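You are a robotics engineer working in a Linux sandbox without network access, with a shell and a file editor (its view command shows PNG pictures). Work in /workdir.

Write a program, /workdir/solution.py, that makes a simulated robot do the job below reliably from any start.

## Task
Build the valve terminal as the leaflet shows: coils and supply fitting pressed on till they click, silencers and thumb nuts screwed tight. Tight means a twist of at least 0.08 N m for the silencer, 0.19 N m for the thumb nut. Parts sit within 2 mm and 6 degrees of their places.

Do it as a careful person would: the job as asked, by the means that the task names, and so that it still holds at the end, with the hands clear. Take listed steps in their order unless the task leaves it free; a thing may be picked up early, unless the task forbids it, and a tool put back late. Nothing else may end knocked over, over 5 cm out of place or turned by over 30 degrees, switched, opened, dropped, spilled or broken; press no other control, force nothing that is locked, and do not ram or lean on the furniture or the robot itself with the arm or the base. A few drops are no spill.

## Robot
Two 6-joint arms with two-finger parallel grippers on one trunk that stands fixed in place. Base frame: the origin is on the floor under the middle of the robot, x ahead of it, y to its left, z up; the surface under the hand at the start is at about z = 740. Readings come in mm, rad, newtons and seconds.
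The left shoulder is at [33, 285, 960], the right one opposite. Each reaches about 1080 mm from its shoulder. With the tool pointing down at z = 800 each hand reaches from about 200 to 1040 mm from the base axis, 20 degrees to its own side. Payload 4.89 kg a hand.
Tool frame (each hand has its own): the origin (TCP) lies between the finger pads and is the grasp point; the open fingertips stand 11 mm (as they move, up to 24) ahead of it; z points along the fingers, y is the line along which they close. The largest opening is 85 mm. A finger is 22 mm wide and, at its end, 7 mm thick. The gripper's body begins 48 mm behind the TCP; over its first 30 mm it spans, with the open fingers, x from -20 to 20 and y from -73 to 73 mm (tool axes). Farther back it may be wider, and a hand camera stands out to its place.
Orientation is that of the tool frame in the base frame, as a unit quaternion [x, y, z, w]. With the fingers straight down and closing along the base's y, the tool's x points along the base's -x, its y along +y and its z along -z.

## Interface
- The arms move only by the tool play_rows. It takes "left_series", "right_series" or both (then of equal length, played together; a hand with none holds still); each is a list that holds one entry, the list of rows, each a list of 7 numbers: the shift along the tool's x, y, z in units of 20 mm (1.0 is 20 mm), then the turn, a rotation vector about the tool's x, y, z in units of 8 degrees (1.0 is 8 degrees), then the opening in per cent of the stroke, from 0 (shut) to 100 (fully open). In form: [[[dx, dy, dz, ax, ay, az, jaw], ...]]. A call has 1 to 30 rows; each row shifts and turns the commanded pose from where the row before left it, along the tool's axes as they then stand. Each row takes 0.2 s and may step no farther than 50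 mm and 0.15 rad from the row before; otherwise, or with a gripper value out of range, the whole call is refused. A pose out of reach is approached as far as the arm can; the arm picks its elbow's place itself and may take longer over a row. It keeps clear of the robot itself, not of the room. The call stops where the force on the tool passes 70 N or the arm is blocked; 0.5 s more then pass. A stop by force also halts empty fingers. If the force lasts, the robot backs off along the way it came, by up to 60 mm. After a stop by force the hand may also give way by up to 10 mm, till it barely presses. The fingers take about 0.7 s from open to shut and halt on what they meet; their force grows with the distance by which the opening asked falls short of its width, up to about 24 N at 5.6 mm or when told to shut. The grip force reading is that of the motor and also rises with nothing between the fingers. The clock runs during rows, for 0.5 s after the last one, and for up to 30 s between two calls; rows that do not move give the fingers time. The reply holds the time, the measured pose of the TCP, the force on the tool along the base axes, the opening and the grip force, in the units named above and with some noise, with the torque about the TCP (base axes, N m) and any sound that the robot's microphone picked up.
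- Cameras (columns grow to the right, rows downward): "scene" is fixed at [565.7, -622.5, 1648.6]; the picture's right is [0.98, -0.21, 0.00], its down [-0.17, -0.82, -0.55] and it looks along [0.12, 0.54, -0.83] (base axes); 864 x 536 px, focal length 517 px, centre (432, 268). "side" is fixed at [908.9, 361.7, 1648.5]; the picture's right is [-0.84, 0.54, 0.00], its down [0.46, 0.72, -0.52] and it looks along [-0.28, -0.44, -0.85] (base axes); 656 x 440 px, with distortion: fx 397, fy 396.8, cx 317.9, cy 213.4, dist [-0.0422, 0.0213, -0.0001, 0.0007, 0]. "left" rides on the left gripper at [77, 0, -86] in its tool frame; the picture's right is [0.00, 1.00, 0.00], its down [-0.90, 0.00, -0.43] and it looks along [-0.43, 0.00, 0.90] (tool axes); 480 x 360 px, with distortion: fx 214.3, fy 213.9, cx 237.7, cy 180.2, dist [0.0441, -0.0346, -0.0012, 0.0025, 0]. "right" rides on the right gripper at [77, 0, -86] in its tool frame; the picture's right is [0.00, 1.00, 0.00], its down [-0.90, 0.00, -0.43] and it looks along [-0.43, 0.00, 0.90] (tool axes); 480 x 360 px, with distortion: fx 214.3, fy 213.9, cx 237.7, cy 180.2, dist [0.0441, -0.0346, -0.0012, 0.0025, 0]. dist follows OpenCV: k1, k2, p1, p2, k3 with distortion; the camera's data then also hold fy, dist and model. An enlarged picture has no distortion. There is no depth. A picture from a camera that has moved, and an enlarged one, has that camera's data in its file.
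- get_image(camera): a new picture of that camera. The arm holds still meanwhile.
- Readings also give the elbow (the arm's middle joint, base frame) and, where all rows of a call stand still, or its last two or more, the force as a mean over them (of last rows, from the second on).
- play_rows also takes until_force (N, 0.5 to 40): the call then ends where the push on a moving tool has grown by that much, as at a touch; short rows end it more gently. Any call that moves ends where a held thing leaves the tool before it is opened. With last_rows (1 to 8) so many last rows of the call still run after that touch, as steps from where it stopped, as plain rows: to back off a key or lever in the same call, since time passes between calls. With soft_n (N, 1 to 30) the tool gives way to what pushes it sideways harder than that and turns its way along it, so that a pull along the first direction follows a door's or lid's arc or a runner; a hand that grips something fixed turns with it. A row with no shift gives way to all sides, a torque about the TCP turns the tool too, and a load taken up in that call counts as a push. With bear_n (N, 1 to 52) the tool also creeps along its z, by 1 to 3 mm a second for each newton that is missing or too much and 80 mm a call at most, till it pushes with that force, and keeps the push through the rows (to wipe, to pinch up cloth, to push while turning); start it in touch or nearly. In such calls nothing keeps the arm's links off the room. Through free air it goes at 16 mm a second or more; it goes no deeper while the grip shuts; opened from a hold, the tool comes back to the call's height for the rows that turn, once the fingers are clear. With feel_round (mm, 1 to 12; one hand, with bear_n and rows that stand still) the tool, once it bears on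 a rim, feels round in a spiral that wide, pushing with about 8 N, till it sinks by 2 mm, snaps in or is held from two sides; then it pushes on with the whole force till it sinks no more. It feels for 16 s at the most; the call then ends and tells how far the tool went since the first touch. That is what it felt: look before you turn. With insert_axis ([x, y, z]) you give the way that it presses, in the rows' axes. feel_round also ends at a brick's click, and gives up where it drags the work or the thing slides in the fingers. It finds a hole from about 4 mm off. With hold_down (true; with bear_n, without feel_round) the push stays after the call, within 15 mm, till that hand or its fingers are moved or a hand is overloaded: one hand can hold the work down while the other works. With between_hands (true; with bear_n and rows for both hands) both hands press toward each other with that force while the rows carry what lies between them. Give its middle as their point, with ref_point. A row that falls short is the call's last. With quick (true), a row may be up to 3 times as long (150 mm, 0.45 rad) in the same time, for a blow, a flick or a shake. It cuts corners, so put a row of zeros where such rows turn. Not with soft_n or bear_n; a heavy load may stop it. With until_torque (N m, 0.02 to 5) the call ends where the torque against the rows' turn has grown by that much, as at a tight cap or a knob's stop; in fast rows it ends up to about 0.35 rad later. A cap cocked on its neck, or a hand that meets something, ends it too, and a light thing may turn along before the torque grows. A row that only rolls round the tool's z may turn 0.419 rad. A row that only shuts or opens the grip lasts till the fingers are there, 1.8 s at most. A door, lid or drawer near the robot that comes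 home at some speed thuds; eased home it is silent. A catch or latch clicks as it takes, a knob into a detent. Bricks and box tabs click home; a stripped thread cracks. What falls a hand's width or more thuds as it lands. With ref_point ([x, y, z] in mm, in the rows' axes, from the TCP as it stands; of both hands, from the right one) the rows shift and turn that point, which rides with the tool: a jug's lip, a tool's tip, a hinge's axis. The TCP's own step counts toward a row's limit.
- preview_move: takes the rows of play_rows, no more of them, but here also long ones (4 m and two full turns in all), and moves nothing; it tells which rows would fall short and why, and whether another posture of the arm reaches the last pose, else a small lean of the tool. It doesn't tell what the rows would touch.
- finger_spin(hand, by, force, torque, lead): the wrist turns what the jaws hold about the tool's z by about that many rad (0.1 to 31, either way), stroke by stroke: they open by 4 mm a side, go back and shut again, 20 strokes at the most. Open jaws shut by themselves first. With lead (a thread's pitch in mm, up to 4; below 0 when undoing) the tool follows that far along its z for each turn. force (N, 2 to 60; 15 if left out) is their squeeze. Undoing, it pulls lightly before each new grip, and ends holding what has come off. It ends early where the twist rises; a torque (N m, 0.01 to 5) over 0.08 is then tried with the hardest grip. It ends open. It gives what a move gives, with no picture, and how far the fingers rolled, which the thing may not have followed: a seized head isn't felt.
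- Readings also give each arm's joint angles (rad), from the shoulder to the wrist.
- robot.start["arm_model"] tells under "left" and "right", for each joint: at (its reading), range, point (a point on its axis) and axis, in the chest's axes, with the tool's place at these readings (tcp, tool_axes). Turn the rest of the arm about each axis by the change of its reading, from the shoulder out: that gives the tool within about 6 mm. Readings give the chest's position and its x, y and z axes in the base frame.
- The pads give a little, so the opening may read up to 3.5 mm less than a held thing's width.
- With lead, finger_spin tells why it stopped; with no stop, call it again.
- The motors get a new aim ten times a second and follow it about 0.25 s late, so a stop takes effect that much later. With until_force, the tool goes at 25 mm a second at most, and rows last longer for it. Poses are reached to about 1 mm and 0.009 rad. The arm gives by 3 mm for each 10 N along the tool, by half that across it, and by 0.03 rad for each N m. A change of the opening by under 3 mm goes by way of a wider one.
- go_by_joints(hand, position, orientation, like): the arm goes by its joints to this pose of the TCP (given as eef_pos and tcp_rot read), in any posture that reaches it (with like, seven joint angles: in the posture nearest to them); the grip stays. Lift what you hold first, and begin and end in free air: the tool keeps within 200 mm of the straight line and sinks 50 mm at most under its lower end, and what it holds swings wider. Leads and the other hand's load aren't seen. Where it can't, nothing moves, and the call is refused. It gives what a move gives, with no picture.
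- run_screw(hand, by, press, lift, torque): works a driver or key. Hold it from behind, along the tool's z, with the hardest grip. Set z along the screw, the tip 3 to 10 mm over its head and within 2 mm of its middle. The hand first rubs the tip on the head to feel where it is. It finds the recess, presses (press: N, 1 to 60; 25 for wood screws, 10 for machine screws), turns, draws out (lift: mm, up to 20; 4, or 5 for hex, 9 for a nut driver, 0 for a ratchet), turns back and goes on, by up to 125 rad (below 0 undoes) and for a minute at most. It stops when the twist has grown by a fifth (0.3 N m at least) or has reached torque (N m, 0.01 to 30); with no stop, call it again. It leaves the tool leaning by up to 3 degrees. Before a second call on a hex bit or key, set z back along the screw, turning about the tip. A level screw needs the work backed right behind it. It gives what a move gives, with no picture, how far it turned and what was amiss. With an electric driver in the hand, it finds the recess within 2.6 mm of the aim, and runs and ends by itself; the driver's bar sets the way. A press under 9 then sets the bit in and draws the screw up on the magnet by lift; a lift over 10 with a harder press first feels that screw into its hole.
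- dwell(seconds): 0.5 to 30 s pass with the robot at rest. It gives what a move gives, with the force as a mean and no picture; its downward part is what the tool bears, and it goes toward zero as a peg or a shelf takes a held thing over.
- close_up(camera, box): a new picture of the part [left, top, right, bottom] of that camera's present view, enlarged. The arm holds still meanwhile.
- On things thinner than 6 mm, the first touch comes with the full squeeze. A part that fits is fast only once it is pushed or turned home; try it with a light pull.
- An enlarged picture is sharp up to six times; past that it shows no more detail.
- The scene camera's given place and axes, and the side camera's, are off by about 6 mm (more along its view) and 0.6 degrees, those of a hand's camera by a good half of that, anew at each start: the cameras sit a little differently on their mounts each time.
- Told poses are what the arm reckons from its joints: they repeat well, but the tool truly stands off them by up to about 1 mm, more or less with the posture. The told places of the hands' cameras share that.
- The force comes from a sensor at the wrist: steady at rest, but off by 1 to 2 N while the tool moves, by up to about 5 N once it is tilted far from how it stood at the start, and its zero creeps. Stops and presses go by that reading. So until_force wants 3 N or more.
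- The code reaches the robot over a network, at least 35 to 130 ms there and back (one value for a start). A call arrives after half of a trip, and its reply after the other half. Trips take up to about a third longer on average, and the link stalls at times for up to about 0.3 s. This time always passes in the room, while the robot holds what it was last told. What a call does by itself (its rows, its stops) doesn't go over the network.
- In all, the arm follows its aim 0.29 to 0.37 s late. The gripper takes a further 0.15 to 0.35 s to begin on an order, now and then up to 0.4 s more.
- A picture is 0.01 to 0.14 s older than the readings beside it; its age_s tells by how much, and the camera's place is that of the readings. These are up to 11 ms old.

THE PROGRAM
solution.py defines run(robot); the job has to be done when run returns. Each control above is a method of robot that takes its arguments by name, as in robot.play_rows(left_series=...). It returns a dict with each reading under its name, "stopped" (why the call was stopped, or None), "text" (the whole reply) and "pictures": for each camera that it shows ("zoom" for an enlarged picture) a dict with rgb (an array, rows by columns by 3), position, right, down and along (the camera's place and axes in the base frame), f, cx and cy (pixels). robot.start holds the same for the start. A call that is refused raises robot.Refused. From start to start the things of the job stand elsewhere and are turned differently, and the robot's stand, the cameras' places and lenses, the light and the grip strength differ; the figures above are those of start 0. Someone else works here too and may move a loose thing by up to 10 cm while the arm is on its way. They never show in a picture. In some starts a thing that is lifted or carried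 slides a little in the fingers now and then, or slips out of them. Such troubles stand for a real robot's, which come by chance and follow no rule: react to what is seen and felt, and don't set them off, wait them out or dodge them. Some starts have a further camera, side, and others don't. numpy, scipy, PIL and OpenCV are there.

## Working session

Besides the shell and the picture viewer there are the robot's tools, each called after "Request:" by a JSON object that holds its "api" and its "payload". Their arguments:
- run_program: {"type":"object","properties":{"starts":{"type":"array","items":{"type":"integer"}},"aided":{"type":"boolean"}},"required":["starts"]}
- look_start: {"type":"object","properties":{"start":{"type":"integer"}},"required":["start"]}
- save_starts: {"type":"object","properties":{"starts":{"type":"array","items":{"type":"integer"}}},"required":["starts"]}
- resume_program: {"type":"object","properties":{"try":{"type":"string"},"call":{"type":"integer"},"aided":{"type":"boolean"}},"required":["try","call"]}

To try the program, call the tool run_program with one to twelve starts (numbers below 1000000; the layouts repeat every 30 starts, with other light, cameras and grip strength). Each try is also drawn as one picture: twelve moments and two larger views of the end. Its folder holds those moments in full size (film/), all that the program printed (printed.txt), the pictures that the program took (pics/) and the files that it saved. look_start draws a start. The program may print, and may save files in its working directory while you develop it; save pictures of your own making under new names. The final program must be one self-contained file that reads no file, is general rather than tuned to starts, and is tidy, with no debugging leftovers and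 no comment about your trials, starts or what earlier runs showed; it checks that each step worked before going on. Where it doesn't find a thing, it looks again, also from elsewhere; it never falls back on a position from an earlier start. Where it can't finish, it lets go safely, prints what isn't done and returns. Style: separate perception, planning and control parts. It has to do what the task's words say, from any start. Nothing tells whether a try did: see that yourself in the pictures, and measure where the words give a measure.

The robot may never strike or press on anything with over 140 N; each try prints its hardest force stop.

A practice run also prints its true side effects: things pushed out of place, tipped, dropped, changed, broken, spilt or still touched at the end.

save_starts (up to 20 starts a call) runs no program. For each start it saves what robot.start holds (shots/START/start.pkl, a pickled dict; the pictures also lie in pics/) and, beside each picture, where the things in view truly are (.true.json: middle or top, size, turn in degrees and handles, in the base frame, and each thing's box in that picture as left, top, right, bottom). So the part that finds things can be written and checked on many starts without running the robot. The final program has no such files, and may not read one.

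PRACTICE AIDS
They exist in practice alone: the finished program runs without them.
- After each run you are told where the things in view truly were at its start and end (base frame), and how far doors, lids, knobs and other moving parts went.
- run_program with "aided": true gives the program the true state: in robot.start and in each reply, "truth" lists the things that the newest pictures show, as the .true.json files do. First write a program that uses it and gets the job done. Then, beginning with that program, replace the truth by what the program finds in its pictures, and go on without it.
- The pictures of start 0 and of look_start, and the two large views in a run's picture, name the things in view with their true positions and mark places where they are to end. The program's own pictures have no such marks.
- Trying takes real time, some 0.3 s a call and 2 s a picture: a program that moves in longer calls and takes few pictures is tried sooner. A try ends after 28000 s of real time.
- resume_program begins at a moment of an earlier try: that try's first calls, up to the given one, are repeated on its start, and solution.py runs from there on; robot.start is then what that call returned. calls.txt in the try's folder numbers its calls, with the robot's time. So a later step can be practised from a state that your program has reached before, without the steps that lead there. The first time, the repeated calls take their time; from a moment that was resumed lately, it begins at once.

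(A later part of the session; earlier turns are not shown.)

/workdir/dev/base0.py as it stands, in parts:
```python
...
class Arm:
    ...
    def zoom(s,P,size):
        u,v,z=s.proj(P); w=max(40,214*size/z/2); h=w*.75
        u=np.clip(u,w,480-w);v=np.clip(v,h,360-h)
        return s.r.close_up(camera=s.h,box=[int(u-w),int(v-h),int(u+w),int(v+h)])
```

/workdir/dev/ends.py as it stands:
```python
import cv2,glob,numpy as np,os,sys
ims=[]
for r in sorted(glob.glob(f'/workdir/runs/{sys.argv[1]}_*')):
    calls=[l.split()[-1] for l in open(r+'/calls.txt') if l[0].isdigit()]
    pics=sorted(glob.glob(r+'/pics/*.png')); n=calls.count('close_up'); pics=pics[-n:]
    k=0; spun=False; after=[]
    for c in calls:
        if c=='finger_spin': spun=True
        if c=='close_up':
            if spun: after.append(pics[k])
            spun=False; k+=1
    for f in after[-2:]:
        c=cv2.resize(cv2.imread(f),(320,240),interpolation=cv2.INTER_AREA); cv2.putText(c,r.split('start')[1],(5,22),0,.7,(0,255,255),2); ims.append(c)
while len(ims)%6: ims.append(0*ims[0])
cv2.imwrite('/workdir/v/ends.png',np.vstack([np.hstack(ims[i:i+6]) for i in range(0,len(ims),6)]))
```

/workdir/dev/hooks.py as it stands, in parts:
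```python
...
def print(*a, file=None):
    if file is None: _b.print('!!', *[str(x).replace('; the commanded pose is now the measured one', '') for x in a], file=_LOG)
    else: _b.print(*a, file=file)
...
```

Request:
{"api": "run_program", "payload": {"starts": [279,280,281,282,283,284,286,287,288,289,290,291]}}

```text
start 279: the program ran to its end; ended at 1457 s after 472 calls; force stops 0; side effects: none; picture: runs/053_start279/film.png
truly, at the start (base frame, mm): seal plate middle [719.0, 330.0, 742.0], turned -107.0 degrees; blue valve middle [534.0, 48.0, 760.0], turned 166.0 degrees; seal plate middle [577.0, 290.0, 752.0], turned -90.0 degrees; red valve middle [809.0, 124.0, 760.0], turned 18.0 degrees; seal plate middle [593.0, 244.0, 753.0], turned -91.0 degrees; gold valve middle [727.0, 235.0, 760.0], turned 151.0 degrees; seal plate middle [577.0, 183.0, 752.0], turned -85.0 degrees; blue valve middle [797.0, 275.0, 760.0], turned 4.0 degrees; clamp bar middle [588.0, 12.0, 754.0], turned -90.0 degrees; solenoid coil middle [799.0, -214.0, 754.0], turned 177.0 degrees; solenoid coil middle [739.0, -242.0, 754.0], turned -175.0 degrees; solenoid coil middle [533.0, -251.0, 754.0], turned -156.0 degrees; solenoid coil middle [811.0, -299.0, 754.0], turned -79.0 degrees; silencer middle [687.0, -204.0, 761.0], turned 23.0 degrees; thumb nut middle [632.0, -8.0, 747.0], turned 165.0 degrees; silencer middle [825.0, -122.0, 761.0], turned -66.0 degrees
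truly, at the end (base frame, mm): seal plate middle [722.0, 14.0, 766.0], turned -90.0 degrees; blue valve middle [736.0, -62.0, 789.0], turned -90.0 degrees; seal plate middle [722.0, -62.0, 766.0], turned -90.0 degrees; red valve middle [737.0, 14.0, 789.0], turned -91.0 degrees; seal plate middle [722.0, 52.0, 766.0], turned -90.0 degrees; gold valve middle [737.0, -24.0, 789.0], turned -89.0 degrees; seal plate middle [722.0, -24.0, 766.0], turned -90.0 degrees; blue valve middle [736.0, 52.0, 789.0], turned -90.0 degrees; clamp bar middle [720.0, -5.0, 802.0], turned -90.0 degrees; solenoid coil middle [768.0, -62.0, 797.0], turned -90.0 degrees; solenoid coil middle [769.0, -23.0, 797.0], turned -89.0 degrees; solenoid coil middle [769.0, 13.0, 797.0], turned -91.0 degrees; solenoid coil middle [768.0, 52.0, 797.0], turned -90.0 degrees; silencer middle [750.0, 132.0, 785.0], turned 42.0 degrees; thumb nut middle [720.0, 95.0, 812.0], turned 127.0 degrees; silencer middle [750.0, -142.0, 785.0], turned -51.0 degrees
The valve terminal is built.

start 280: the program ran to its end; ended at 1463 s after 507 calls; force stops 0; side effects: none; picture: runs/053_start280/film.png
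truly, at the start (base frame, mm): seal plate middle [548.0, 320.0, 749.0], turned -90.0 degrees; blue valve middle [760.0, 18.0, 760.0], turned -12.0 degrees; seal plate middle [556.0, 248.0, 753.0], turned -88.0 degrees; red valve middle [661.0, 264.0, 760.0], turned -142.0 degrees; seal plate middle [529.0, 181.0, 753.0], turned -90.0 degrees; gold valve middle [625.0, 143.0, 760.0], turned 173.0 degrees; seal plate middle [511.0, 116.0, 742.0], turned -99.0 degrees; blue valve middle [477.0, 306.0, 760.0], turned 177.0 degrees; clamp bar middle [505.0, -64.0, 750.0], turned -99.0 degrees; solenoid coil middle [563.0, -147.0, 754.0], turned 96.0 degrees; solenoid coil middle [829.0, -432.0, 754.0], turned -131.0 degrees; solenoid coil middle [727.0, -229.0, 754.0], turned 34.0 degrees; solenoid coil middle [790.0, -311.0, 754.0], turned 24.0 degrees; silencer middle [728.0, -361.0, 761.0], turned 89.0 degrees; thumb nut middle [638.0, -260.0, 747.0], turned 8.0 degrees; silencer middle [691.0, -334.0, 761.0], turned 82.0 degrees
truly, at the end (base frame, mm): seal plate middle [672.0, -112.0, 766.0], turned -90.0 degrees; blue valve middle [686.0, 2.0, 789.0], turned -90.0 degrees; seal plate middle [672.0, 2.0, 766.0], turned -90.0 degrees; red valve middle [687.0, -36.0, 789.0], turned -90.0 degrees; seal plate middle [672.0, -74.0, 766.0], turned -89.0 degrees; gold valve middle [687.0, -74.0, 789.0], turned -89.0 degrees; seal plate middle [672.0, -36.0, 766.0], turned -90.0 degrees; blue valve middle [686.0, -112.0, 789.0], turned -90.0 degrees; clamp bar middle [670.0, -54.0, 802.0], turned -90.0 degrees; solenoid coil middle [719.0, -73.0, 797.0], turned -89.0 degrees; solenoid coil middle [718.0, 2.0, 797.0], turned -90.0 degrees; solenoid coil middle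 [718.0, -112.0, 797.0], turned -90.0 degrees; solenoid coil middle [719.0, -36.0, 797.0], turned -90.0 degrees; silencer middle [700.0, -192.0, 785.0], turned 78.0 degrees; thumb nut middle [670.0, -155.0, 812.0], turned 7.0 degrees; silencer middle [700.0, 82.0, 785.0], turned 42.0 degrees
Trouble: the seal plate has slid too far in the fingers
The valve terminal is built.

start 281: the program ran to its end; ended at 1530 s after 538 calls; force stops 0; side effects: none; picture: runs/053_start281/film.png
truly, at the start (base frame, mm): seal plate middle [637.0, 384.0, 742.0], turned -71.0 degrees; blue valve middle [792.0, 334.0, 760.0], turned -177.0 degrees; seal plate middle [526.0, 423.0, 752.0], turned -89.0 degrees; red valve middle [692.0, 491.0, 760.0], turned 156.0 degrees; seal plate middle [579.0, 247.0, 742.0], turned -62.0 degrees; gold valve middle [582.0, 140.0, 760.0], turned 166.0 degrees; seal plate middle [527.0, 303.0, 752.0], turned -88.0 degrees; blue valve middle [871.0, 409.0, 760.0], turned -8.0 degrees; clamp bar middle [533.0, 95.0, 754.0], turned -90.0 degrees; solenoid coil middle [588.0, 4.0, 754.0], turned 177.0 degrees; solenoid coil middle [676.0, -237.0, 754.0], turned -109.0 degrees; solenoid coil middle [657.0, -130.0, 754.0], turned -124.0 degrees; solenoid coil middle [781.0, -32.0, 754.0], turned -138.0 degrees; silencer middle [588.0, -107.0, 761.0], turned -170.0 degrees; thumb nut middle [578.0, 56.0, 747.0], turned -165.0 degrees; silencer middle [567.0, -267.0, 761.0], turned 17.0 degrees
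truly, at the end (base frame, mm): seal plate middle [672.0, 114.0, 766.0], turned -90.0 degrees; blue valve middle [687.0, 152.0, 789.0], turned -89.0 degrees; seal plate middle [672.0, 76.0, 766.0], turned 90.0 degrees; red valve middle [687.0, 114.0, 789.0], turned -89.0 degrees; seal plate middle [672.0, 152.0, 766.0], turned -90.0 degrees; gold valve middle [686.0, 76.0, 789.0], turned -89.0 degrees; seal plate middle [672.0, 37.0, 766.0], turned -90.0 degrees; blue valve middle [686.0, 38.0, 789.0], turned -90.0 degrees; clamp bar middle [670.0, 95.0, 802.0], turned -90.0 degrees; solenoid coil middle [718.0, 38.0, 797.0], turned -90.0 degrees; solenoid coil middle [718.0, 77.0, 797.0], turned -90.0 degrees; solenoid coil middle [719.0, 153.0, 797.0], turned -89.0 degrees; solenoid coil middle [719.0, 114.0, 797.0], turned -90.0 degrees; silencer middle [700.0, 232.0, 785.0], turned -167.0 degrees; thumb nut middle [670.0, 195.0, 812.0], turned 126.0 degrees; silencer middle [700.0, -42.0, 785.0], turned 35.0 degrees
Trouble: the left hand didn't get to its place (stopped in row 9 (left hand): the held thing left the tool; the commanded pose is now the measured one)
Trouble: the left hand didn't get to its place (stopped in row 10 (left hand): the held thing left the tool; the commanded pose is now the measured one)
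The valve terminal is built.

start 282: the program ran to its end; ended at 1463 s after 460 calls; force stops 0; side effects: none; picture: runs/053_start282/film.png
truly, at the start (base frame, mm): seal plate middle [796.0, 351.0, 742.0], turned -109.0 degrees; blue valve middle [917.0, 95.0, 760.0], turned 174.0 degrees; seal plate middle [703.0, 394.0, 753.0], turned -106.0 degrees; red valve middle [855.0, 416.0, 760.0], turned -71.0 degrees; seal plate middle [805.0, 297.0, 742.0], turned -91.0 degrees; gold valve middle [768.0, 201.0, 760.0], turned -7.0 degrees; seal plate middle [682.0, 211.0, 744.0], turned -71.0 degrees; blue valve middle [971.0, 378.0, 760.0], turned -82.0 degrees; clamp bar middle [661.0, 34.0, 750.0], turned -101.0 degrees; solenoid coil middle [862.0, -204.0, 754.0], turned 177.0 degrees; solenoid coil middle [688.0, -108.0, 754.0], turned -78.0 degrees; solenoid coil middle [936.0, -69.0, 754.0], turned -73.0 degrees; solenoid coil middle [741.0, -36.0, 754.0], turned 29.0 degrees; silencer middle [631.0, -180.0, 761.0], turned 86.0 degrees; thumb nut middle [736.0, -255.0, 747.0], turned -58.0 degrees; silencer middle [745.0, -144.0, 761.0], turned 127.0 degrees
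truly, at the end (base frame, mm): seal plate middle [822.0, 26.0, 766.0], turned -90.0 degrees; blue valve middle [836.0, -12.0, 789.0], turned -90.0 degrees; seal plate middle [822.0, 101.0, 766.0], turned -90.0 degrees; red valve middle [837.0, 64.0, 789.0], turned -90.0 degrees; seal plate middle [822.0, 64.0, 766.0], turned -90.0 degrees; gold valve middle [837.0, 26.0, 789.0], turned -90.0 degrees; seal plate middle [822.0, -12.0, 766.0], turned -90.0 degrees; blue valve middle [836.0, 102.0, 789.0], turned -89.0 degrees; clamp bar middle [820.0, 45.0, 802.0], turned -90.0 degrees; solenoid coil middle [868.0, -12.0, 797.0], turned -90.0 degrees; solenoid coil middle [868.0, 102.0, 797.0], turned -89.0 degrees; solenoid coil middle [869.0, 26.0, 797.0], turned -90.0 degrees; solenoid coil middle [869.0, 64.0, 797.0], turned -90.0 degrees; silencer middle [850.0, 182.0, 785.0], turned 87.0 degrees; thumb nut middle [820.0, -55.0, 812.0], turned -61.0 degrees; silencer middle [850.0, -92.0, 785.0], turned 146.0 degrees
The valve terminal is built.

start 283: the program ran to its end; ended at 1455 s after 496 calls; force stops 0; side effects: none; picture: runs/053_start283/film.png
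truly, at the start (base frame, mm): seal plate middle [726.0, 287.0, 742.0], turned -104.0 degrees; blue valve middle [876.0, -42.0, 760.0], turned -135.0 degrees; seal plate middle [645.0, 323.0, 753.0], turned -100.0 degrees; red valve middle [744.0, 377.0, 760.0], turned -103.0 degrees; seal plate middle [695.0, 241.0, 744.0], turned -96.0 degrees; gold valve middle [831.0, 234.0, 760.0], turned -29.0 degrees; seal plate middle [627.0, 141.0, 742.0], turned -99.0 degrees; blue valve middle [702.0, 108.0, 760.0], turned 4.0 degrees; clamp bar middle [605.0, -17.0, 743.0], turned -91.0 degrees; solenoid coil middle [994.0, -269.0, 754.0], turned 45.0 degrees; solenoid coil middle [889.0, -289.0, 754.0], turned 5.0 degrees; solenoid coil middle [751.0, -247.0, 754.0], turned -114.0 degrees; solenoid coil middle [696.0, -80.0, 754.0], turned -120.0 degrees; silencer middle [805.0, -275.0, 761.0], turned -107.0 degrees; thumb nut middle [592.0, -240.0, 747.0], turned -103.0 degrees; silencer middle [670.0, 7.0, 761.0], turned -179.0 degrees
truly, at the end (base frame, mm): seal plate middle [772.0, -62.0, 766.0], turned -90.0 degrees; blue valve middle [787.0, 52.0, 789.0], turned -90.0 degrees; seal plate middle [772.0, 14.0, 766.0], turned -90.0 degrees; red valve middle [786.0, 14.0, 789.0], turned -89.0 degrees; seal plate middle [772.0, -24.0, 766.0], turned -90.0 degrees; gold valve middle [786.0, -24.0, 789.0], turned -90.0 degrees; seal plate middle [772.0, 52.0, 766.0], turned -90.0 degrees; blue valve middle [786.0, -62.0, 789.0], turned -90.0 degrees; clamp bar middle [769.0, -6.0, 802.0], turned -90.0 degrees; solenoid coil middle [818.0, -62.0, 797.0], turned -90.0 degrees; solenoid coil middle [818.0, -24.0, 797.0], turned -90.0 degrees; solenoid coil middle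 [818.0, 15.0, 797.0], turned -89.0 degrees; solenoid coil middle [819.0, 52.0, 797.0], turned -90.0 degrees; silencer middle [800.0, -142.0, 785.0], turned -88.0 degrees; thumb nut middle [770.0, -105.0, 812.0], turned -113.0 degrees; silencer middle [800.0, 132.0, 785.0], turned 155.0 degrees
The valve terminal is built.

start 284: the program ran to its end; ended at 1629 s after 529 calls; force stops 0; side effects: none; picture: runs/053_start284/film.png
truly, at the start (base frame, mm): seal plate middle [678.0, 373.0, 748.0], turned -89.0 degrees; blue valve middle [860.0, 240.0, 760.0], turned 127.0 degrees; seal plate middle [693.0, 315.0, 753.0], turned -94.0 degrees; red valve middle [860.0, 380.0, 760.0], turned -142.0 degrees; seal plate middle [697.0, 242.0, 753.0], turned -92.0 degrees; gold valve middle [957.0, 207.0, 760.0], turned -12.0 degrees; seal plate middle [704.0, 136.0, 742.0], turned -122.0 degrees; blue valve middle [774.0, 333.0, 760.0], turned -178.0 degrees; clamp bar middle [737.0, -104.0, 743.0], turned -94.0 degrees; solenoid coil middle [855.0, -349.0, 754.0], turned -95.0 degrees; solenoid coil middle [1051.0, -181.0, 754.0], turned -97.0 degrees; solenoid coil middle [837.0, -304.0, 754.0], turned -79.0 degrees; solenoid coil middle [669.0, -140.0, 754.0], turned 43.0 degrees; silencer middle [771.0, -281.0, 761.0], turned 166.0 degrees; thumb nut middle [857.0, -254.0, 747.0], turned 83.0 degrees; silencer middle [966.0, 17.0, 761.0], turned 21.0 degrees
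truly, at the end (base frame, mm): seal plate middle [822.0, -63.0, 766.0], turned -90.0 degrees; blue valve middle [836.0, -62.0, 789.0], turned -90.0 degrees; seal plate middle [822.0, 13.0, 766.0], turned -90.0 degrees; red valve middle [837.0, 13.0, 789.0], turned -90.0 degrees; seal plate middle [822.0, 51.0, 766.0], turned -90.0 degrees; gold valve middle [837.0, -24.0, 789.0], turned -89.0 degrees; seal plate middle [822.0, -24.0, 766.0], turned -90.0 degrees; blue valve middle [836.0, 52.0, 789.0], turned -90.0 degrees; clamp bar middle [820.0, -6.0, 802.0], turned -90.0 degrees; solenoid coil middle [869.0, 13.0, 797.0], turned -90.0 degrees; solenoid coil middle [868.0, -62.0, 797.0], turned -90.0 degrees; solenoid coil middle [869.0, -23.0, 797.0], turned -89.0 degrees; solenoid coil middle [868.0, 52.0, 797.0], turned -90.0 degrees; silencer middle [850.0, -142.0, 785.0], turned -178.0 degrees; thumb nut middle [820.0, 95.0, 812.0], turned -15.0 degrees; silencer middle [850.0, 132.0, 785.0], turned 8.0 degrees
The valve terminal is built.

start 286: the program ran to its end; ended at 1416 s after 482 calls; force stops 0; side effects: none; picture: runs/053_start286/film.png
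truly, at the start (base frame, mm): seal plate middle [648.0, 395.0, 753.0], turned -90.0 degrees; blue valve middle [641.0, 466.0, 760.0], turned 27.0 degrees; seal plate middle [644.0, 344.0, 753.0], turned -96.0 degrees; red valve middle [775.0, 411.0, 760.0], turned -128.0 degrees; seal plate middle [649.0, 287.0, 753.0], turned -91.0 degrees; gold valve middle [848.0, 228.0, 760.0], turned -103.0 degrees; seal plate middle [737.0, 252.0, 742.0], turned -118.0 degrees; blue valve middle [690.0, 150.0, 760.0], turned 16.0 degrees; clamp bar middle [591.0, 63.0, 743.0], turned -84.0 degrees; solenoid coil middle [882.0, -147.0, 754.0], turned -170.0 degrees; solenoid coil middle [885.0, -223.0, 754.0], turned -13.0 degrees; solenoid coil middle [593.0, -297.0, 754.0], turned 153.0 degrees; solenoid coil middle [608.0, -121.0, 754.0], turned 112.0 degrees; silencer middle [698.0, -104.0, 761.0], turned -123.0 degrees; thumb nut middle [826.0, -184.0, 747.0], turned -148.0 degrees; silencer middle [889.0, 22.0, 761.0], turned -31.0 degrees
truly, at the end (base frame, mm): seal plate middle [772.0, 26.0, 766.0], turned -90.0 degrees; blue valve middle [786.0, 102.0, 789.0], turned -89.0 degrees; seal plate middle [772.0, 64.0, 766.0], turned -90.0 degrees; red valve middle [786.0, 64.0, 789.0], turned -90.0 degrees; seal plate middle [772.0, 102.0, 766.0], turned -90.0 degrees; gold valve middle [786.0, 26.0, 789.0], turned -89.0 degrees; seal plate middle [772.0, -13.0, 766.0], turned -90.0 degrees; blue valve middle [787.0, -12.0, 789.0], turned -90.0 degrees; clamp bar middle [770.0, 45.0, 802.0], turned -90.0 degrees; solenoid coil middle [818.0, 27.0, 797.0], turned -90.0 degrees; solenoid coil middle [819.0, -12.0, 797.0], turned -90.0 degrees; solenoid coil middle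 [818.0, 64.0, 797.0], turned -90.0 degrees; solenoid coil middle [818.0, 103.0, 797.0], turned -89.0 degrees; silencer middle [800.0, 182.0, 785.0], turned -135.0 degrees; thumb nut middle [770.0, 145.0, 812.0], turned 129.0 degrees; silencer middle [800.0, -92.0, 785.0], turned -43.0 degrees
The valve terminal is built.

start 287: the program ran to its end; ended at 1415 s after 476 calls; force stops 0; side effects: none; picture: runs/053_start287/film.png
truly, at the start (base frame, mm): seal plate middle [640.0, 440.0, 753.0], turned -92.0 degrees; blue valve middle [766.0, 449.0, 760.0], turned -152.0 degrees; seal plate middle [656.0, 402.0, 753.0], turned -93.0 degrees; red valve middle [867.0, 308.0, 760.0], turned 76.0 degrees; seal plate middle [752.0, 340.0, 742.0], turned -67.0 degrees; gold valve middle [896.0, 200.0, 760.0], turned 11.0 degrees; seal plate middle [606.0, 255.0, 742.0], turned -77.0 degrees; blue valve middle [1002.0, 480.0, 760.0], turned -112.0 degrees; clamp bar middle [658.0, 110.0, 754.0], turned -95.0 degrees; solenoid coil middle [912.0, -235.0, 754.0], turned 4.0 degrees; solenoid coil middle [696.0, -197.0, 754.0], turned -56.0 degrees; solenoid coil middle [884.0, -160.0, 754.0], turned 120.0 degrees; solenoid coil middle [698.0, -93.0, 754.0], turned -101.0 degrees; silencer middle [848.0, -117.0, 761.0], turned 167.0 degrees; thumb nut middle [877.0, 67.0, 747.0], turned -29.0 degrees; silencer middle [680.0, -50.0, 761.0], turned -11.0 degrees
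truly, at the end (base frame, mm): seal plate middle [772.0, 152.0, 766.0], turned -90.0 degrees; blue valve middle [786.0, 152.0, 789.0], turned -90.0 degrees; seal plate middle [772.0, 114.0, 766.0], turned -90.0 degrees; red valve middle [786.0, 114.0, 789.0], turned -90.0 degrees; seal plate middle [772.0, 76.0, 766.0], turned -90.0 degrees; gold valve middle [786.0, 76.0, 789.0], turned -91.0 degrees; seal plate middle [772.0, 38.0, 766.0], turned -90.0 degrees; blue valve middle [787.0, 38.0, 789.0], turned -90.0 degrees; clamp bar middle [770.0, 94.0, 802.0], turned -90.0 degrees; solenoid coil middle [818.0, 76.0, 797.0], turned -90.0 degrees; solenoid coil middle [818.0, 114.0, 797.0], turned -90.0 degrees; solenoid coil middle [819.0, 38.0, 797.0], turned -89.0 degrees; solenoid coil middle [818.0, 152.0, 797.0], turned -90.0 degrees; silencer middle [800.0, -42.0, 785.0], turned -176.0 degrees; thumb nut middle [770.0, -5.0, 812.0], turned -53.0 degrees; silencer middle [800.0, 232.0, 785.0], turned 20.0 degrees
The valve terminal is built.

start 288: the program ran to its end; ended at 1722 s after 580 calls; force stops 0; side effects: none; picture: runs/053_start288/film.png
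truly, at the start (base frame, mm): seal plate middle [535.0, 378.0, 742.0], turned -86.0 degrees; blue valve middle [478.0, 83.0, 760.0], turned -156.0 degrees; seal plate middle [554.0, 310.0, 753.0], turned -85.0 degrees; red valve middle [654.0, 207.0, 760.0], turned 116.0 degrees; seal plate middle [526.0, 261.0, 752.0], turned -85.0 degrees; gold valve middle [817.0, 323.0, 760.0], turned 95.0 degrees; seal plate middle [570.0, 113.0, 742.0], turned -114.0 degrees; blue valve middle [656.0, 324.0, 760.0], turned -91.0 degrees; clamp bar middle [572.0, -81.0, 748.0], turned -73.0 degrees; solenoid coil middle [611.0, -258.0, 754.0], turned 158.0 degrees; solenoid coil middle [796.0, -309.0, 754.0], turned -84.0 degrees; solenoid coil middle [493.0, -99.0, 754.0], turned 175.0 degrees; solenoid coil middle [680.0, -270.0, 754.0], turned 31.0 degrees; silencer middle [646.0, -175.0, 748.0], turned -91.0 degrees; thumb nut middle [677.0, -328.0, 747.0], turned 35.0 degrees; silencer middle [746.0, -115.0, 761.0], turned -76.0 degrees
truly, at the end (base frame, mm): seal plate middle [672.0, -24.0, 766.0], turned -90.0 degrees; blue valve middle [687.0, -62.0, 789.0], turned -90.0 degrees; seal plate middle [672.0, 14.0, 766.0], turned -90.0 degrees; red valve middle [687.0, 14.0, 789.0], turned -89.0 degrees; seal plate middle [672.0, -62.0, 766.0], turned -90.0 degrees; gold valve middle [686.0, -24.0, 789.0], turned -90.0 degrees; seal plate middle [672.0, 52.0, 766.0], turned -90.0 degrees; blue valve middle [686.0, 52.0, 789.0], turned -89.0 degrees; clamp bar middle [670.0, -5.0, 802.0], turned -90.0 degrees; solenoid coil middle [718.0, -24.0, 797.0], turned -90.0 degrees; solenoid coil middle [718.0, 52.0, 797.0], turned -90.0 degrees; solenoid coil middle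 [719.0, 15.0, 797.0], turned -89.0 degrees; solenoid coil middle [719.0, -62.0, 797.0], turned -90.0 degrees; silencer middle [700.0, -142.0, 785.0], turned 93.0 degrees; thumb nut middle [670.0, 95.0, 812.0], turned -50.0 degrees; silencer middle [700.0, 132.0, 785.0], turned -87.0 degrees
Trouble: the left hand didn't get to its place (stopped in row 12 (left hand): the held thing left the tool; the commanded pose is now the measured one)
The valve terminal is built.

start 289: the program ran to its end; ended at 1488 s after 492 calls; force stops 0; side effects: none; picture: runs/053_start289/film.png
truly, at the start (base frame, mm): seal plate middle [670.0, 422.0, 748.0], turned -81.0 degrees; blue valve middle [742.0, 119.0, 760.0], turned -157.0 degrees; seal plate middle [793.0, 349.0, 742.0], turned -87.0 degrees; red valve middle [800.0, 419.0, 760.0], turned -64.0 degrees; seal plate middle [672.0, 319.0, 751.0], turned -85.0 degrees; gold valve middle [874.0, 230.0, 760.0], turned -109.0 degrees; seal plate middle [695.0, 245.0, 753.0], turned -80.0 degrees; blue valve middle [964.0, 352.0, 760.0], turned -125.0 degrees; clamp bar middle [679.0, 30.0, 754.0], turned -92.0 degrees; solenoid coil middle [726.0, -327.0, 754.0], turned -16.0 degrees; solenoid coil middle [855.0, -309.0, 754.0], turned 175.0 degrees; solenoid coil middle [633.0, -80.0, 754.0], turned 119.0 degrees; solenoid coil middle [1031.0, -289.0, 754.0], turned 66.0 degrees; silencer middle [731.0, -82.0, 761.0], turned -116.0 degrees; thumb nut middle [875.0, -167.0, 747.0], turned -18.0 degrees; silencer middle [940.0, -219.0, 761.0], turned -63.0 degrees
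truly, at the end (base frame, mm): seal plate middle [822.0, -13.0, 766.0], turned -90.0 degrees; blue valve middle [836.0, 102.0, 789.0], turned -90.0 degrees; seal plate middle [822.0, 63.0, 766.0], turned -90.0 degrees; red valve middle [837.0, 64.0, 789.0], turned -89.0 degrees; seal plate middle [822.0, 25.0, 766.0], turned -90.0 degrees; gold valve middle [837.0, 26.0, 789.0], turned -89.0 degrees; seal plate middle [822.0, 101.0, 766.0], turned -90.0 degrees; blue valve middle [836.0, -12.0, 789.0], turned -90.0 degrees; clamp bar middle [820.0, 45.0, 802.0], turned -90.0 degrees; solenoid coil middle [869.0, 64.0, 797.0], turned -89.0 degrees; solenoid coil middle [869.0, 26.0, 797.0], turned -90.0 degrees; solenoid coil middle [868.0, 102.0, 797.0], turned -90.0 degrees; solenoid coil middle [868.0, -12.0, 797.0], turned -90.0 degrees; silencer middle [850.0, 182.0, 785.0], turned -112.0 degrees; thumb nut middle [820.0, 145.0, 812.0], turned -20.0 degrees; silencer middle [850.0, -92.0, 785.0], turned -44.0 degrees
The valve terminal is built.

start 290: the program ran to its end; ended at 1601 s after 517 calls; force stops 0; side effects: none; picture: runs/053_start290/film.png
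truly, at the start (base frame, mm): seal plate middle [598.0, 345.0, 753.0], turned -90.0 degrees; blue valve middle [829.0, 89.0, 760.0], turned 161.0 degrees; seal plate middle [598.0, 295.0, 753.0], turned -90.0 degrees; red valve middle [521.0, 286.0, 760.0], turned 178.0 degrees; seal plate middle [598.0, 245.0, 753.0], turned -90.0 degrees; gold valve middle [559.0, 421.0, 760.0], turned 67.0 degrees; seal plate middle [598.0, 195.0, 753.0], turned -90.0 degrees; blue valve middle [760.0, 353.0, 760.0], turned 4.0 degrees; clamp bar middle [583.0, -5.0, 754.0], turned -90.0 degrees; solenoid coil middle [665.0, -268.0, 754.0], turned -63.0 degrees; solenoid coil middle [650.0, -94.0, 754.0], turned -3.0 degrees; solenoid coil middle [851.0, -8.0, 754.0], turned 40.0 degrees; solenoid coil middle [533.0, -273.0, 754.0], turned -145.0 degrees; silencer middle [832.0, -178.0, 761.0], turned 169.0 degrees; thumb nut middle [705.0, -359.0, 747.0], turned 134.0 degrees; silencer middle [864.0, -313.0, 761.0], turned 106.0 degrees
truly, at the end (base frame, mm): seal plate middle [722.0, -24.0, 766.0], turned -91.0 degrees; blue valve middle [736.0, 52.0, 789.0], turned -89.0 degrees; seal plate middle [722.0, 14.0, 766.0], turned -90.0 degrees; red valve middle [736.0, 14.0, 789.0], turned -89.0 degrees; seal plate middle [722.0, -62.0, 766.0], turned -90.0 degrees; gold valve middle [737.0, -24.0, 789.0], turned -90.0 degrees; seal plate middle [722.0, 52.0, 766.0], turned -90.0 degrees; blue valve middle [736.0, -62.0, 789.0], turned -90.0 degrees; clamp bar middle [720.0, -5.0, 802.0], turned -90.0 degrees; solenoid coil middle [768.0, 53.0, 797.0], turned -89.0 degrees; solenoid coil middle [768.0, 15.0, 797.0], turned -90.0 degrees; solenoid coil middle [768.0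, -62.0, 797.0], turned -90.0 degrees; solenoid coil middle [769.0, -24.0, 797.0], turned -90.0 degrees; silencer middle [750.0, -142.0, 785.0], turned -24.0 degrees; thumb nut middle [720.0, -105.0, 812.0], turned 100.0 degrees; silencer middle [750.0, 132.0, 785.0], turned 84.0 degrees
Trouble: the right hand didn't get to its place (stopped in row 11 (right hand): the held thing left the tool; the commanded pose is now the measured one)
Trouble: the right hand didn't get to its place (stopped in row 8 (right hand): the held thing left the tool; the commanded pose is now the measured one)
The valve terminal is built.

start 291: the program ran to its end; ended at 1516 s after 502 calls; force stops 0; side effects: none; picture: runs/053_start291/film.png
truly, at the start (base frame, mm): seal plate middle [596.0, 370.0, 744.0], turned -98.0 degrees; blue valve middle [752.0, -55.0, 760.0], turned 179.0 degrees; seal plate middle [672.0, 219.0, 742.0], turned -87.0 degrees; red valve middle [694.0, 342.0, 760.0], turned 163.0 degrees; seal plate middle [543.0, 283.0, 753.0], turned -91.0 degrees; gold valve middle [787.0, 85.0, 760.0], turned -33.0 degrees; seal plate middle [599.0, 150.0, 742.0], turned -56.0 degrees; blue valve middle [769.0, 242.0, 760.0], turned -26.0 degrees; clamp bar middle [525.0, -21.0, 754.0], turned -81.0 degrees; solenoid coil middle [751.0, -346.0, 754.0], turned 82.0 degrees; solenoid coil middle [611.0, -237.0, 754.0], turned 113.0 degrees; solenoid coil middle [591.0, -101.0, 754.0], turned -152.0 degrees; solenoid coil middle [917.0, -270.0, 754.0], turned -72.0 degrees; silencer middle [669.0, -209.0, 761.0], turned 19.0 degrees; thumb nut middle [689.0, -282.0, 747.0], turned 119.0 degrees; silencer middle [749.0, -249.0, 761.0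], turned 112.0 degrees
truly, at the end (base frame, mm): seal plate middle [672.0, -62.0, 766.0], turned 90.0 degrees; blue valve middle [687.0, -62.0, 789.0], turned -90.0 degrees; seal plate middle [672.0, 14.0, 766.0], turned -90.0 degrees; red valve middle [686.0, 14.0, 789.0], turned -89.0 degrees; seal plate middle [672.0, -24.0, 766.0], turned -90.0 degrees; gold valve middle [686.0, -24.0, 789.0], turned -90.0 degrees; seal plate middle [672.0, 52.0, 766.0], turned -90.0 degrees; blue valve middle [686.0, 52.0, 789.0], turned -90.0 degrees; clamp bar middle [670.0, -5.0, 802.0], turned -90.0 degrees; solenoid coil middle [718.0, -24.0, 797.0], turned -90.0 degrees; solenoid coil middle [719.0, -62.0, 797.0], turned -90.0 degrees; solenoid coil middle [718.0, 14.0, 797.0], turned -89.0 degrees; solenoid coil middle [718.0, 51.0, 797.0], turned -90.0 degrees; silencer middle [700.0, 132.0, 785.0], turned -22.0 degrees; thumb nut middle [670.0, 95.0, 812.0], turned 35.0 degrees; silencer middle [700.0, -142.0, 785.0], turned 56.0 degrees
Trouble: the seal plate has slid too far in the fingers
The valve terminal is built.
```

```bash
cd /workdir; python dev/ends.py 053; md5sum solution.py dev/solution_052.py; grep -h -c "left the tool\|slipped out" runs/05[23]_*/printed.txt | tr '\n' ' '; python - <<'E'
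import cv2,glob,numpy as np
best=[]
for f in sorted(glob.glob('/workdir/runs/053_start291/pics/*zoom.png')):
    im=cv2.imread(f); b,g,r=np.moveaxis(im.astype(int),2,0); best.append((((g-np.maximum(r,b))>25).mean(),f))
fs=[f for _,f in sorted(best)[::-1][:6]]
ims=[cv2.resize(cv2.imread(f),(640,480),interpolation=cv2.INTER_CUBIC) for f in fs]
cv2.imwrite('/workdir/v/plates053.png',np.vstack([np.hstack(ims[:3]),np.hstack(ims[3:])])); print(fs)
E
```

```text
bf196754477acb3a3a6796d2b5e9dc5a  solution.py
bf196754477acb3a3a6796d2b5e9dc5a  dev/solution_052.py
0 0 0 0 0 4 0 0 0 0 0 0 0 0 2 0 0 0 0 0 1 0 2 0 ['/workdir/runs/053_start291/pics/268_zoom.png', '/workdir/runs/053_start291/pics/242_zoom.png', '/workdir/runs/053_start291/pics/230_zoom.png', '/workdir/runs/053_start291/pics/208_zoom.png', '/workdir/runs/053_start291/pics/200_zoom.png', '/workdir/runs/053_start291/pics/180_zoom.png']
```

View /workdir/v/ends.png

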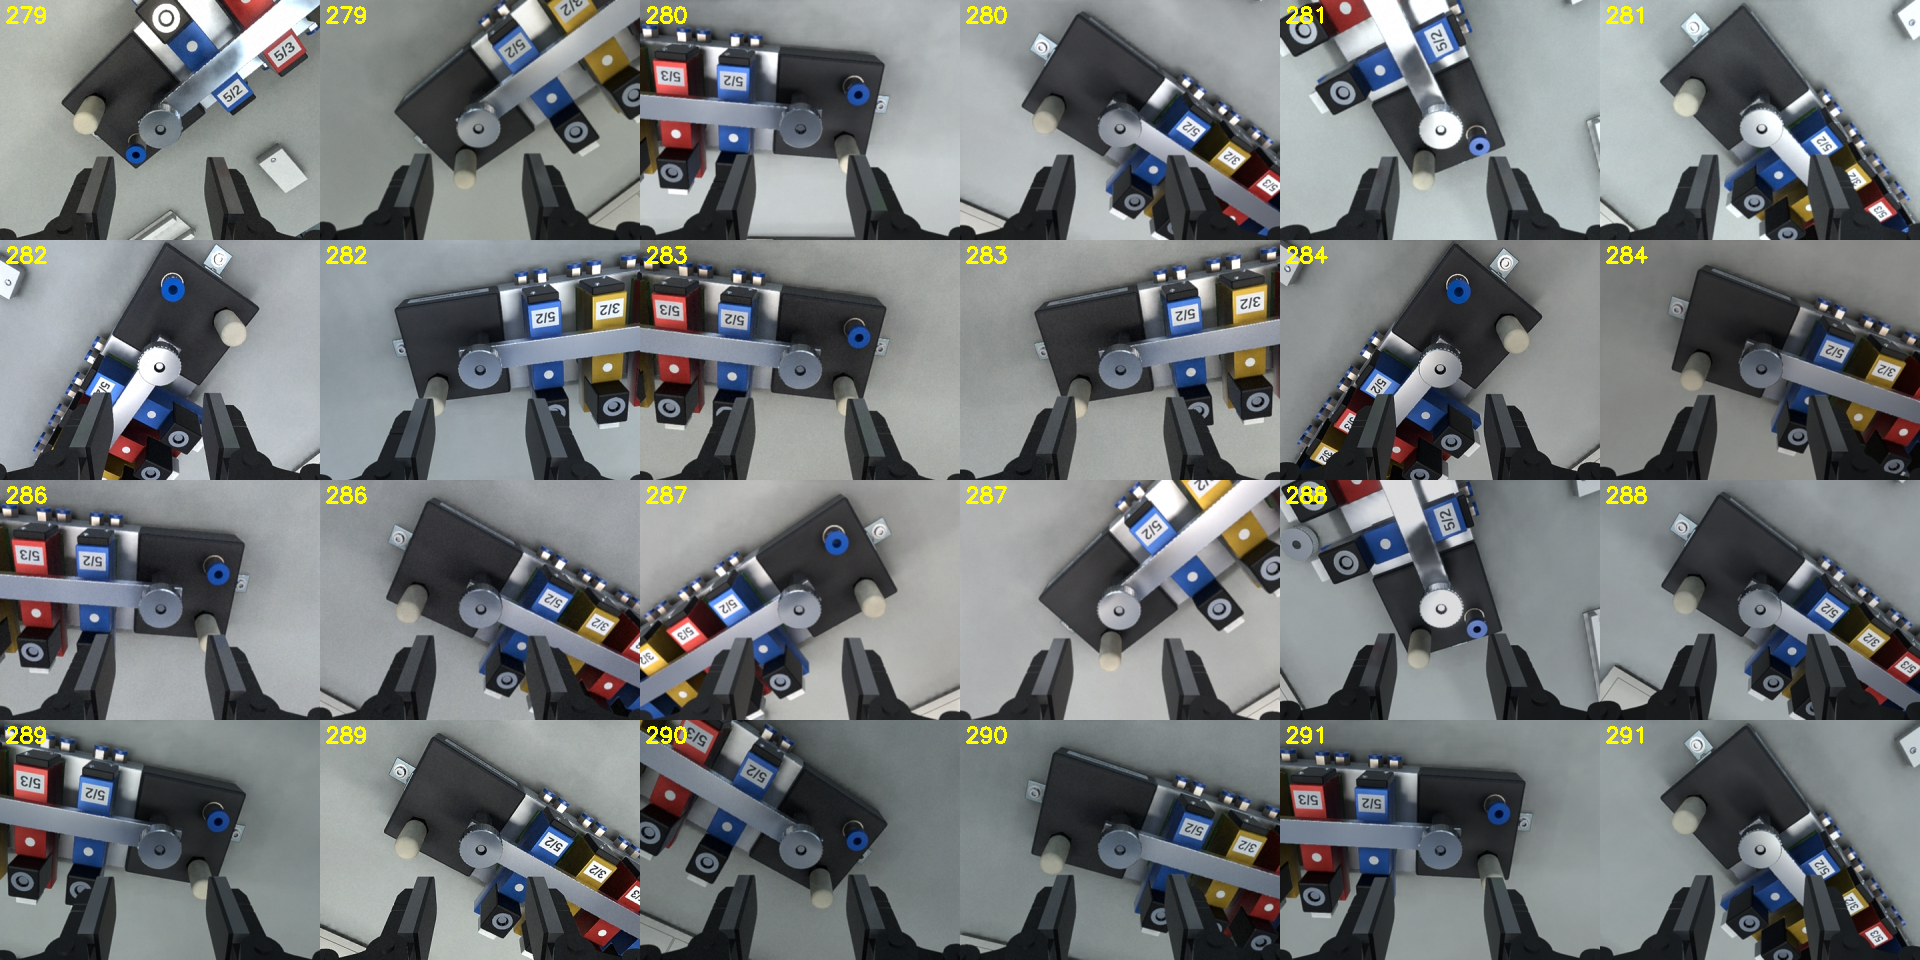

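View /workdir/v/plates053.png

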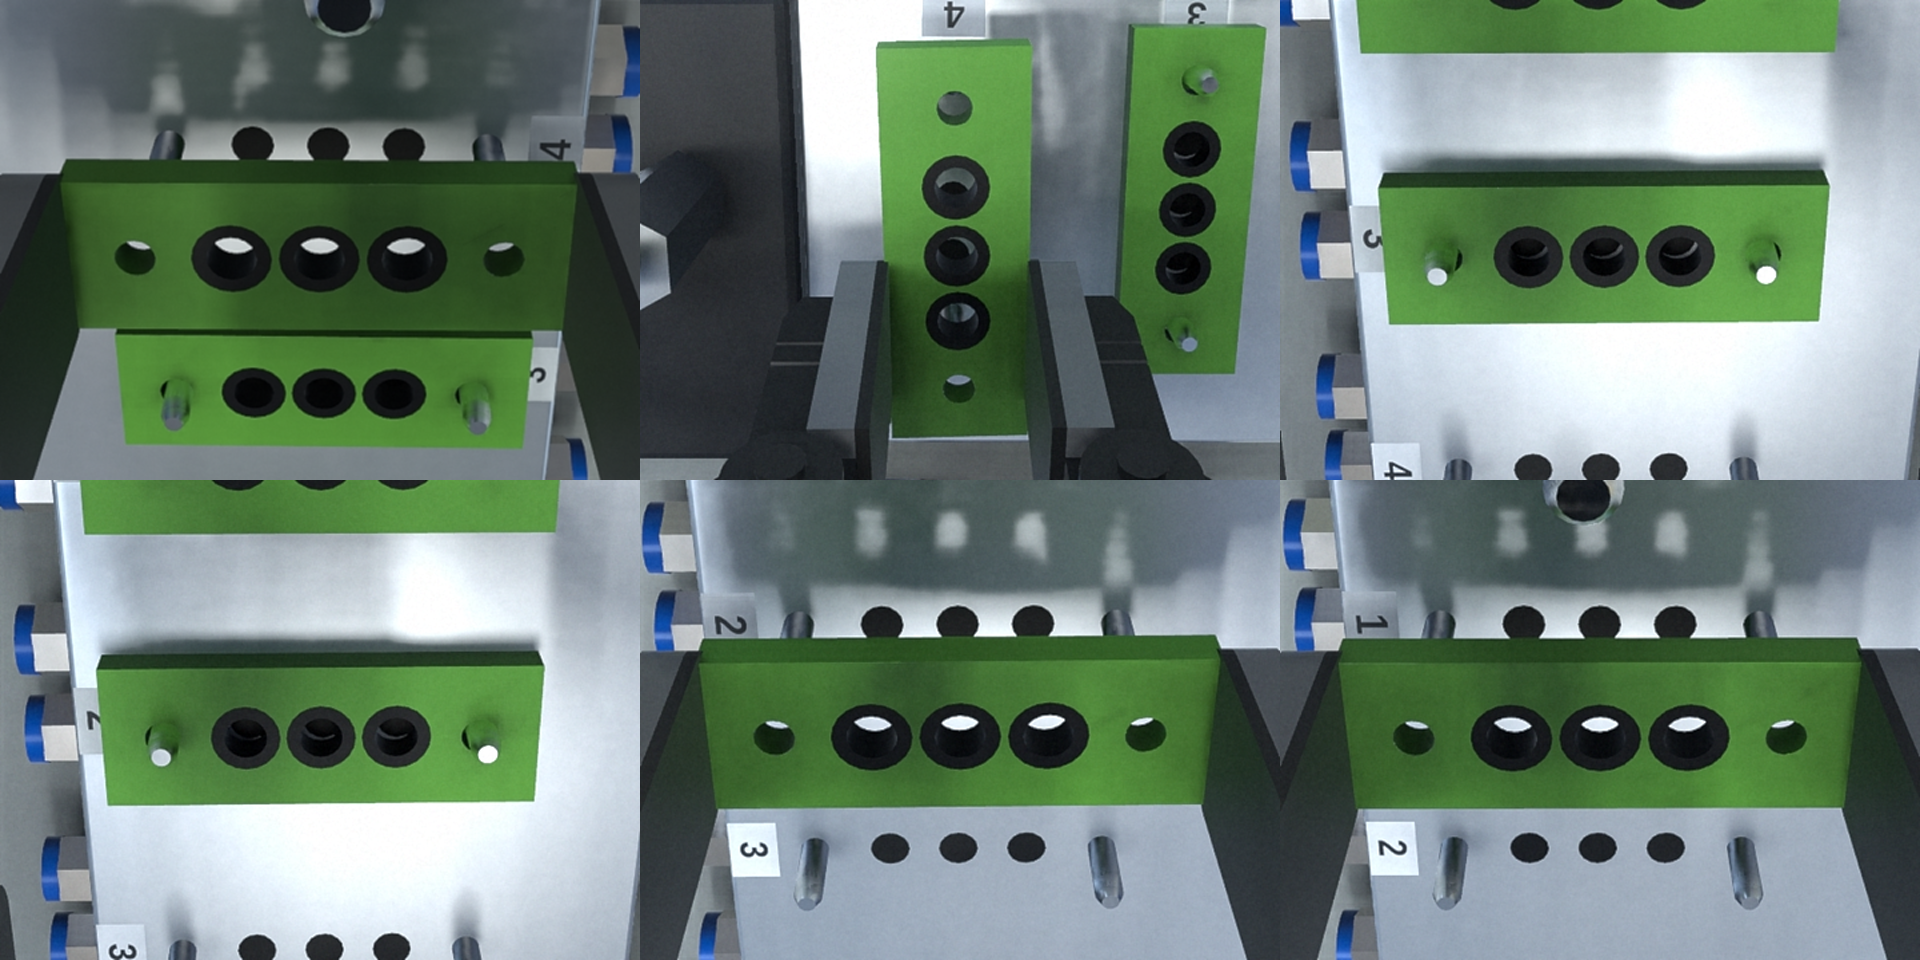

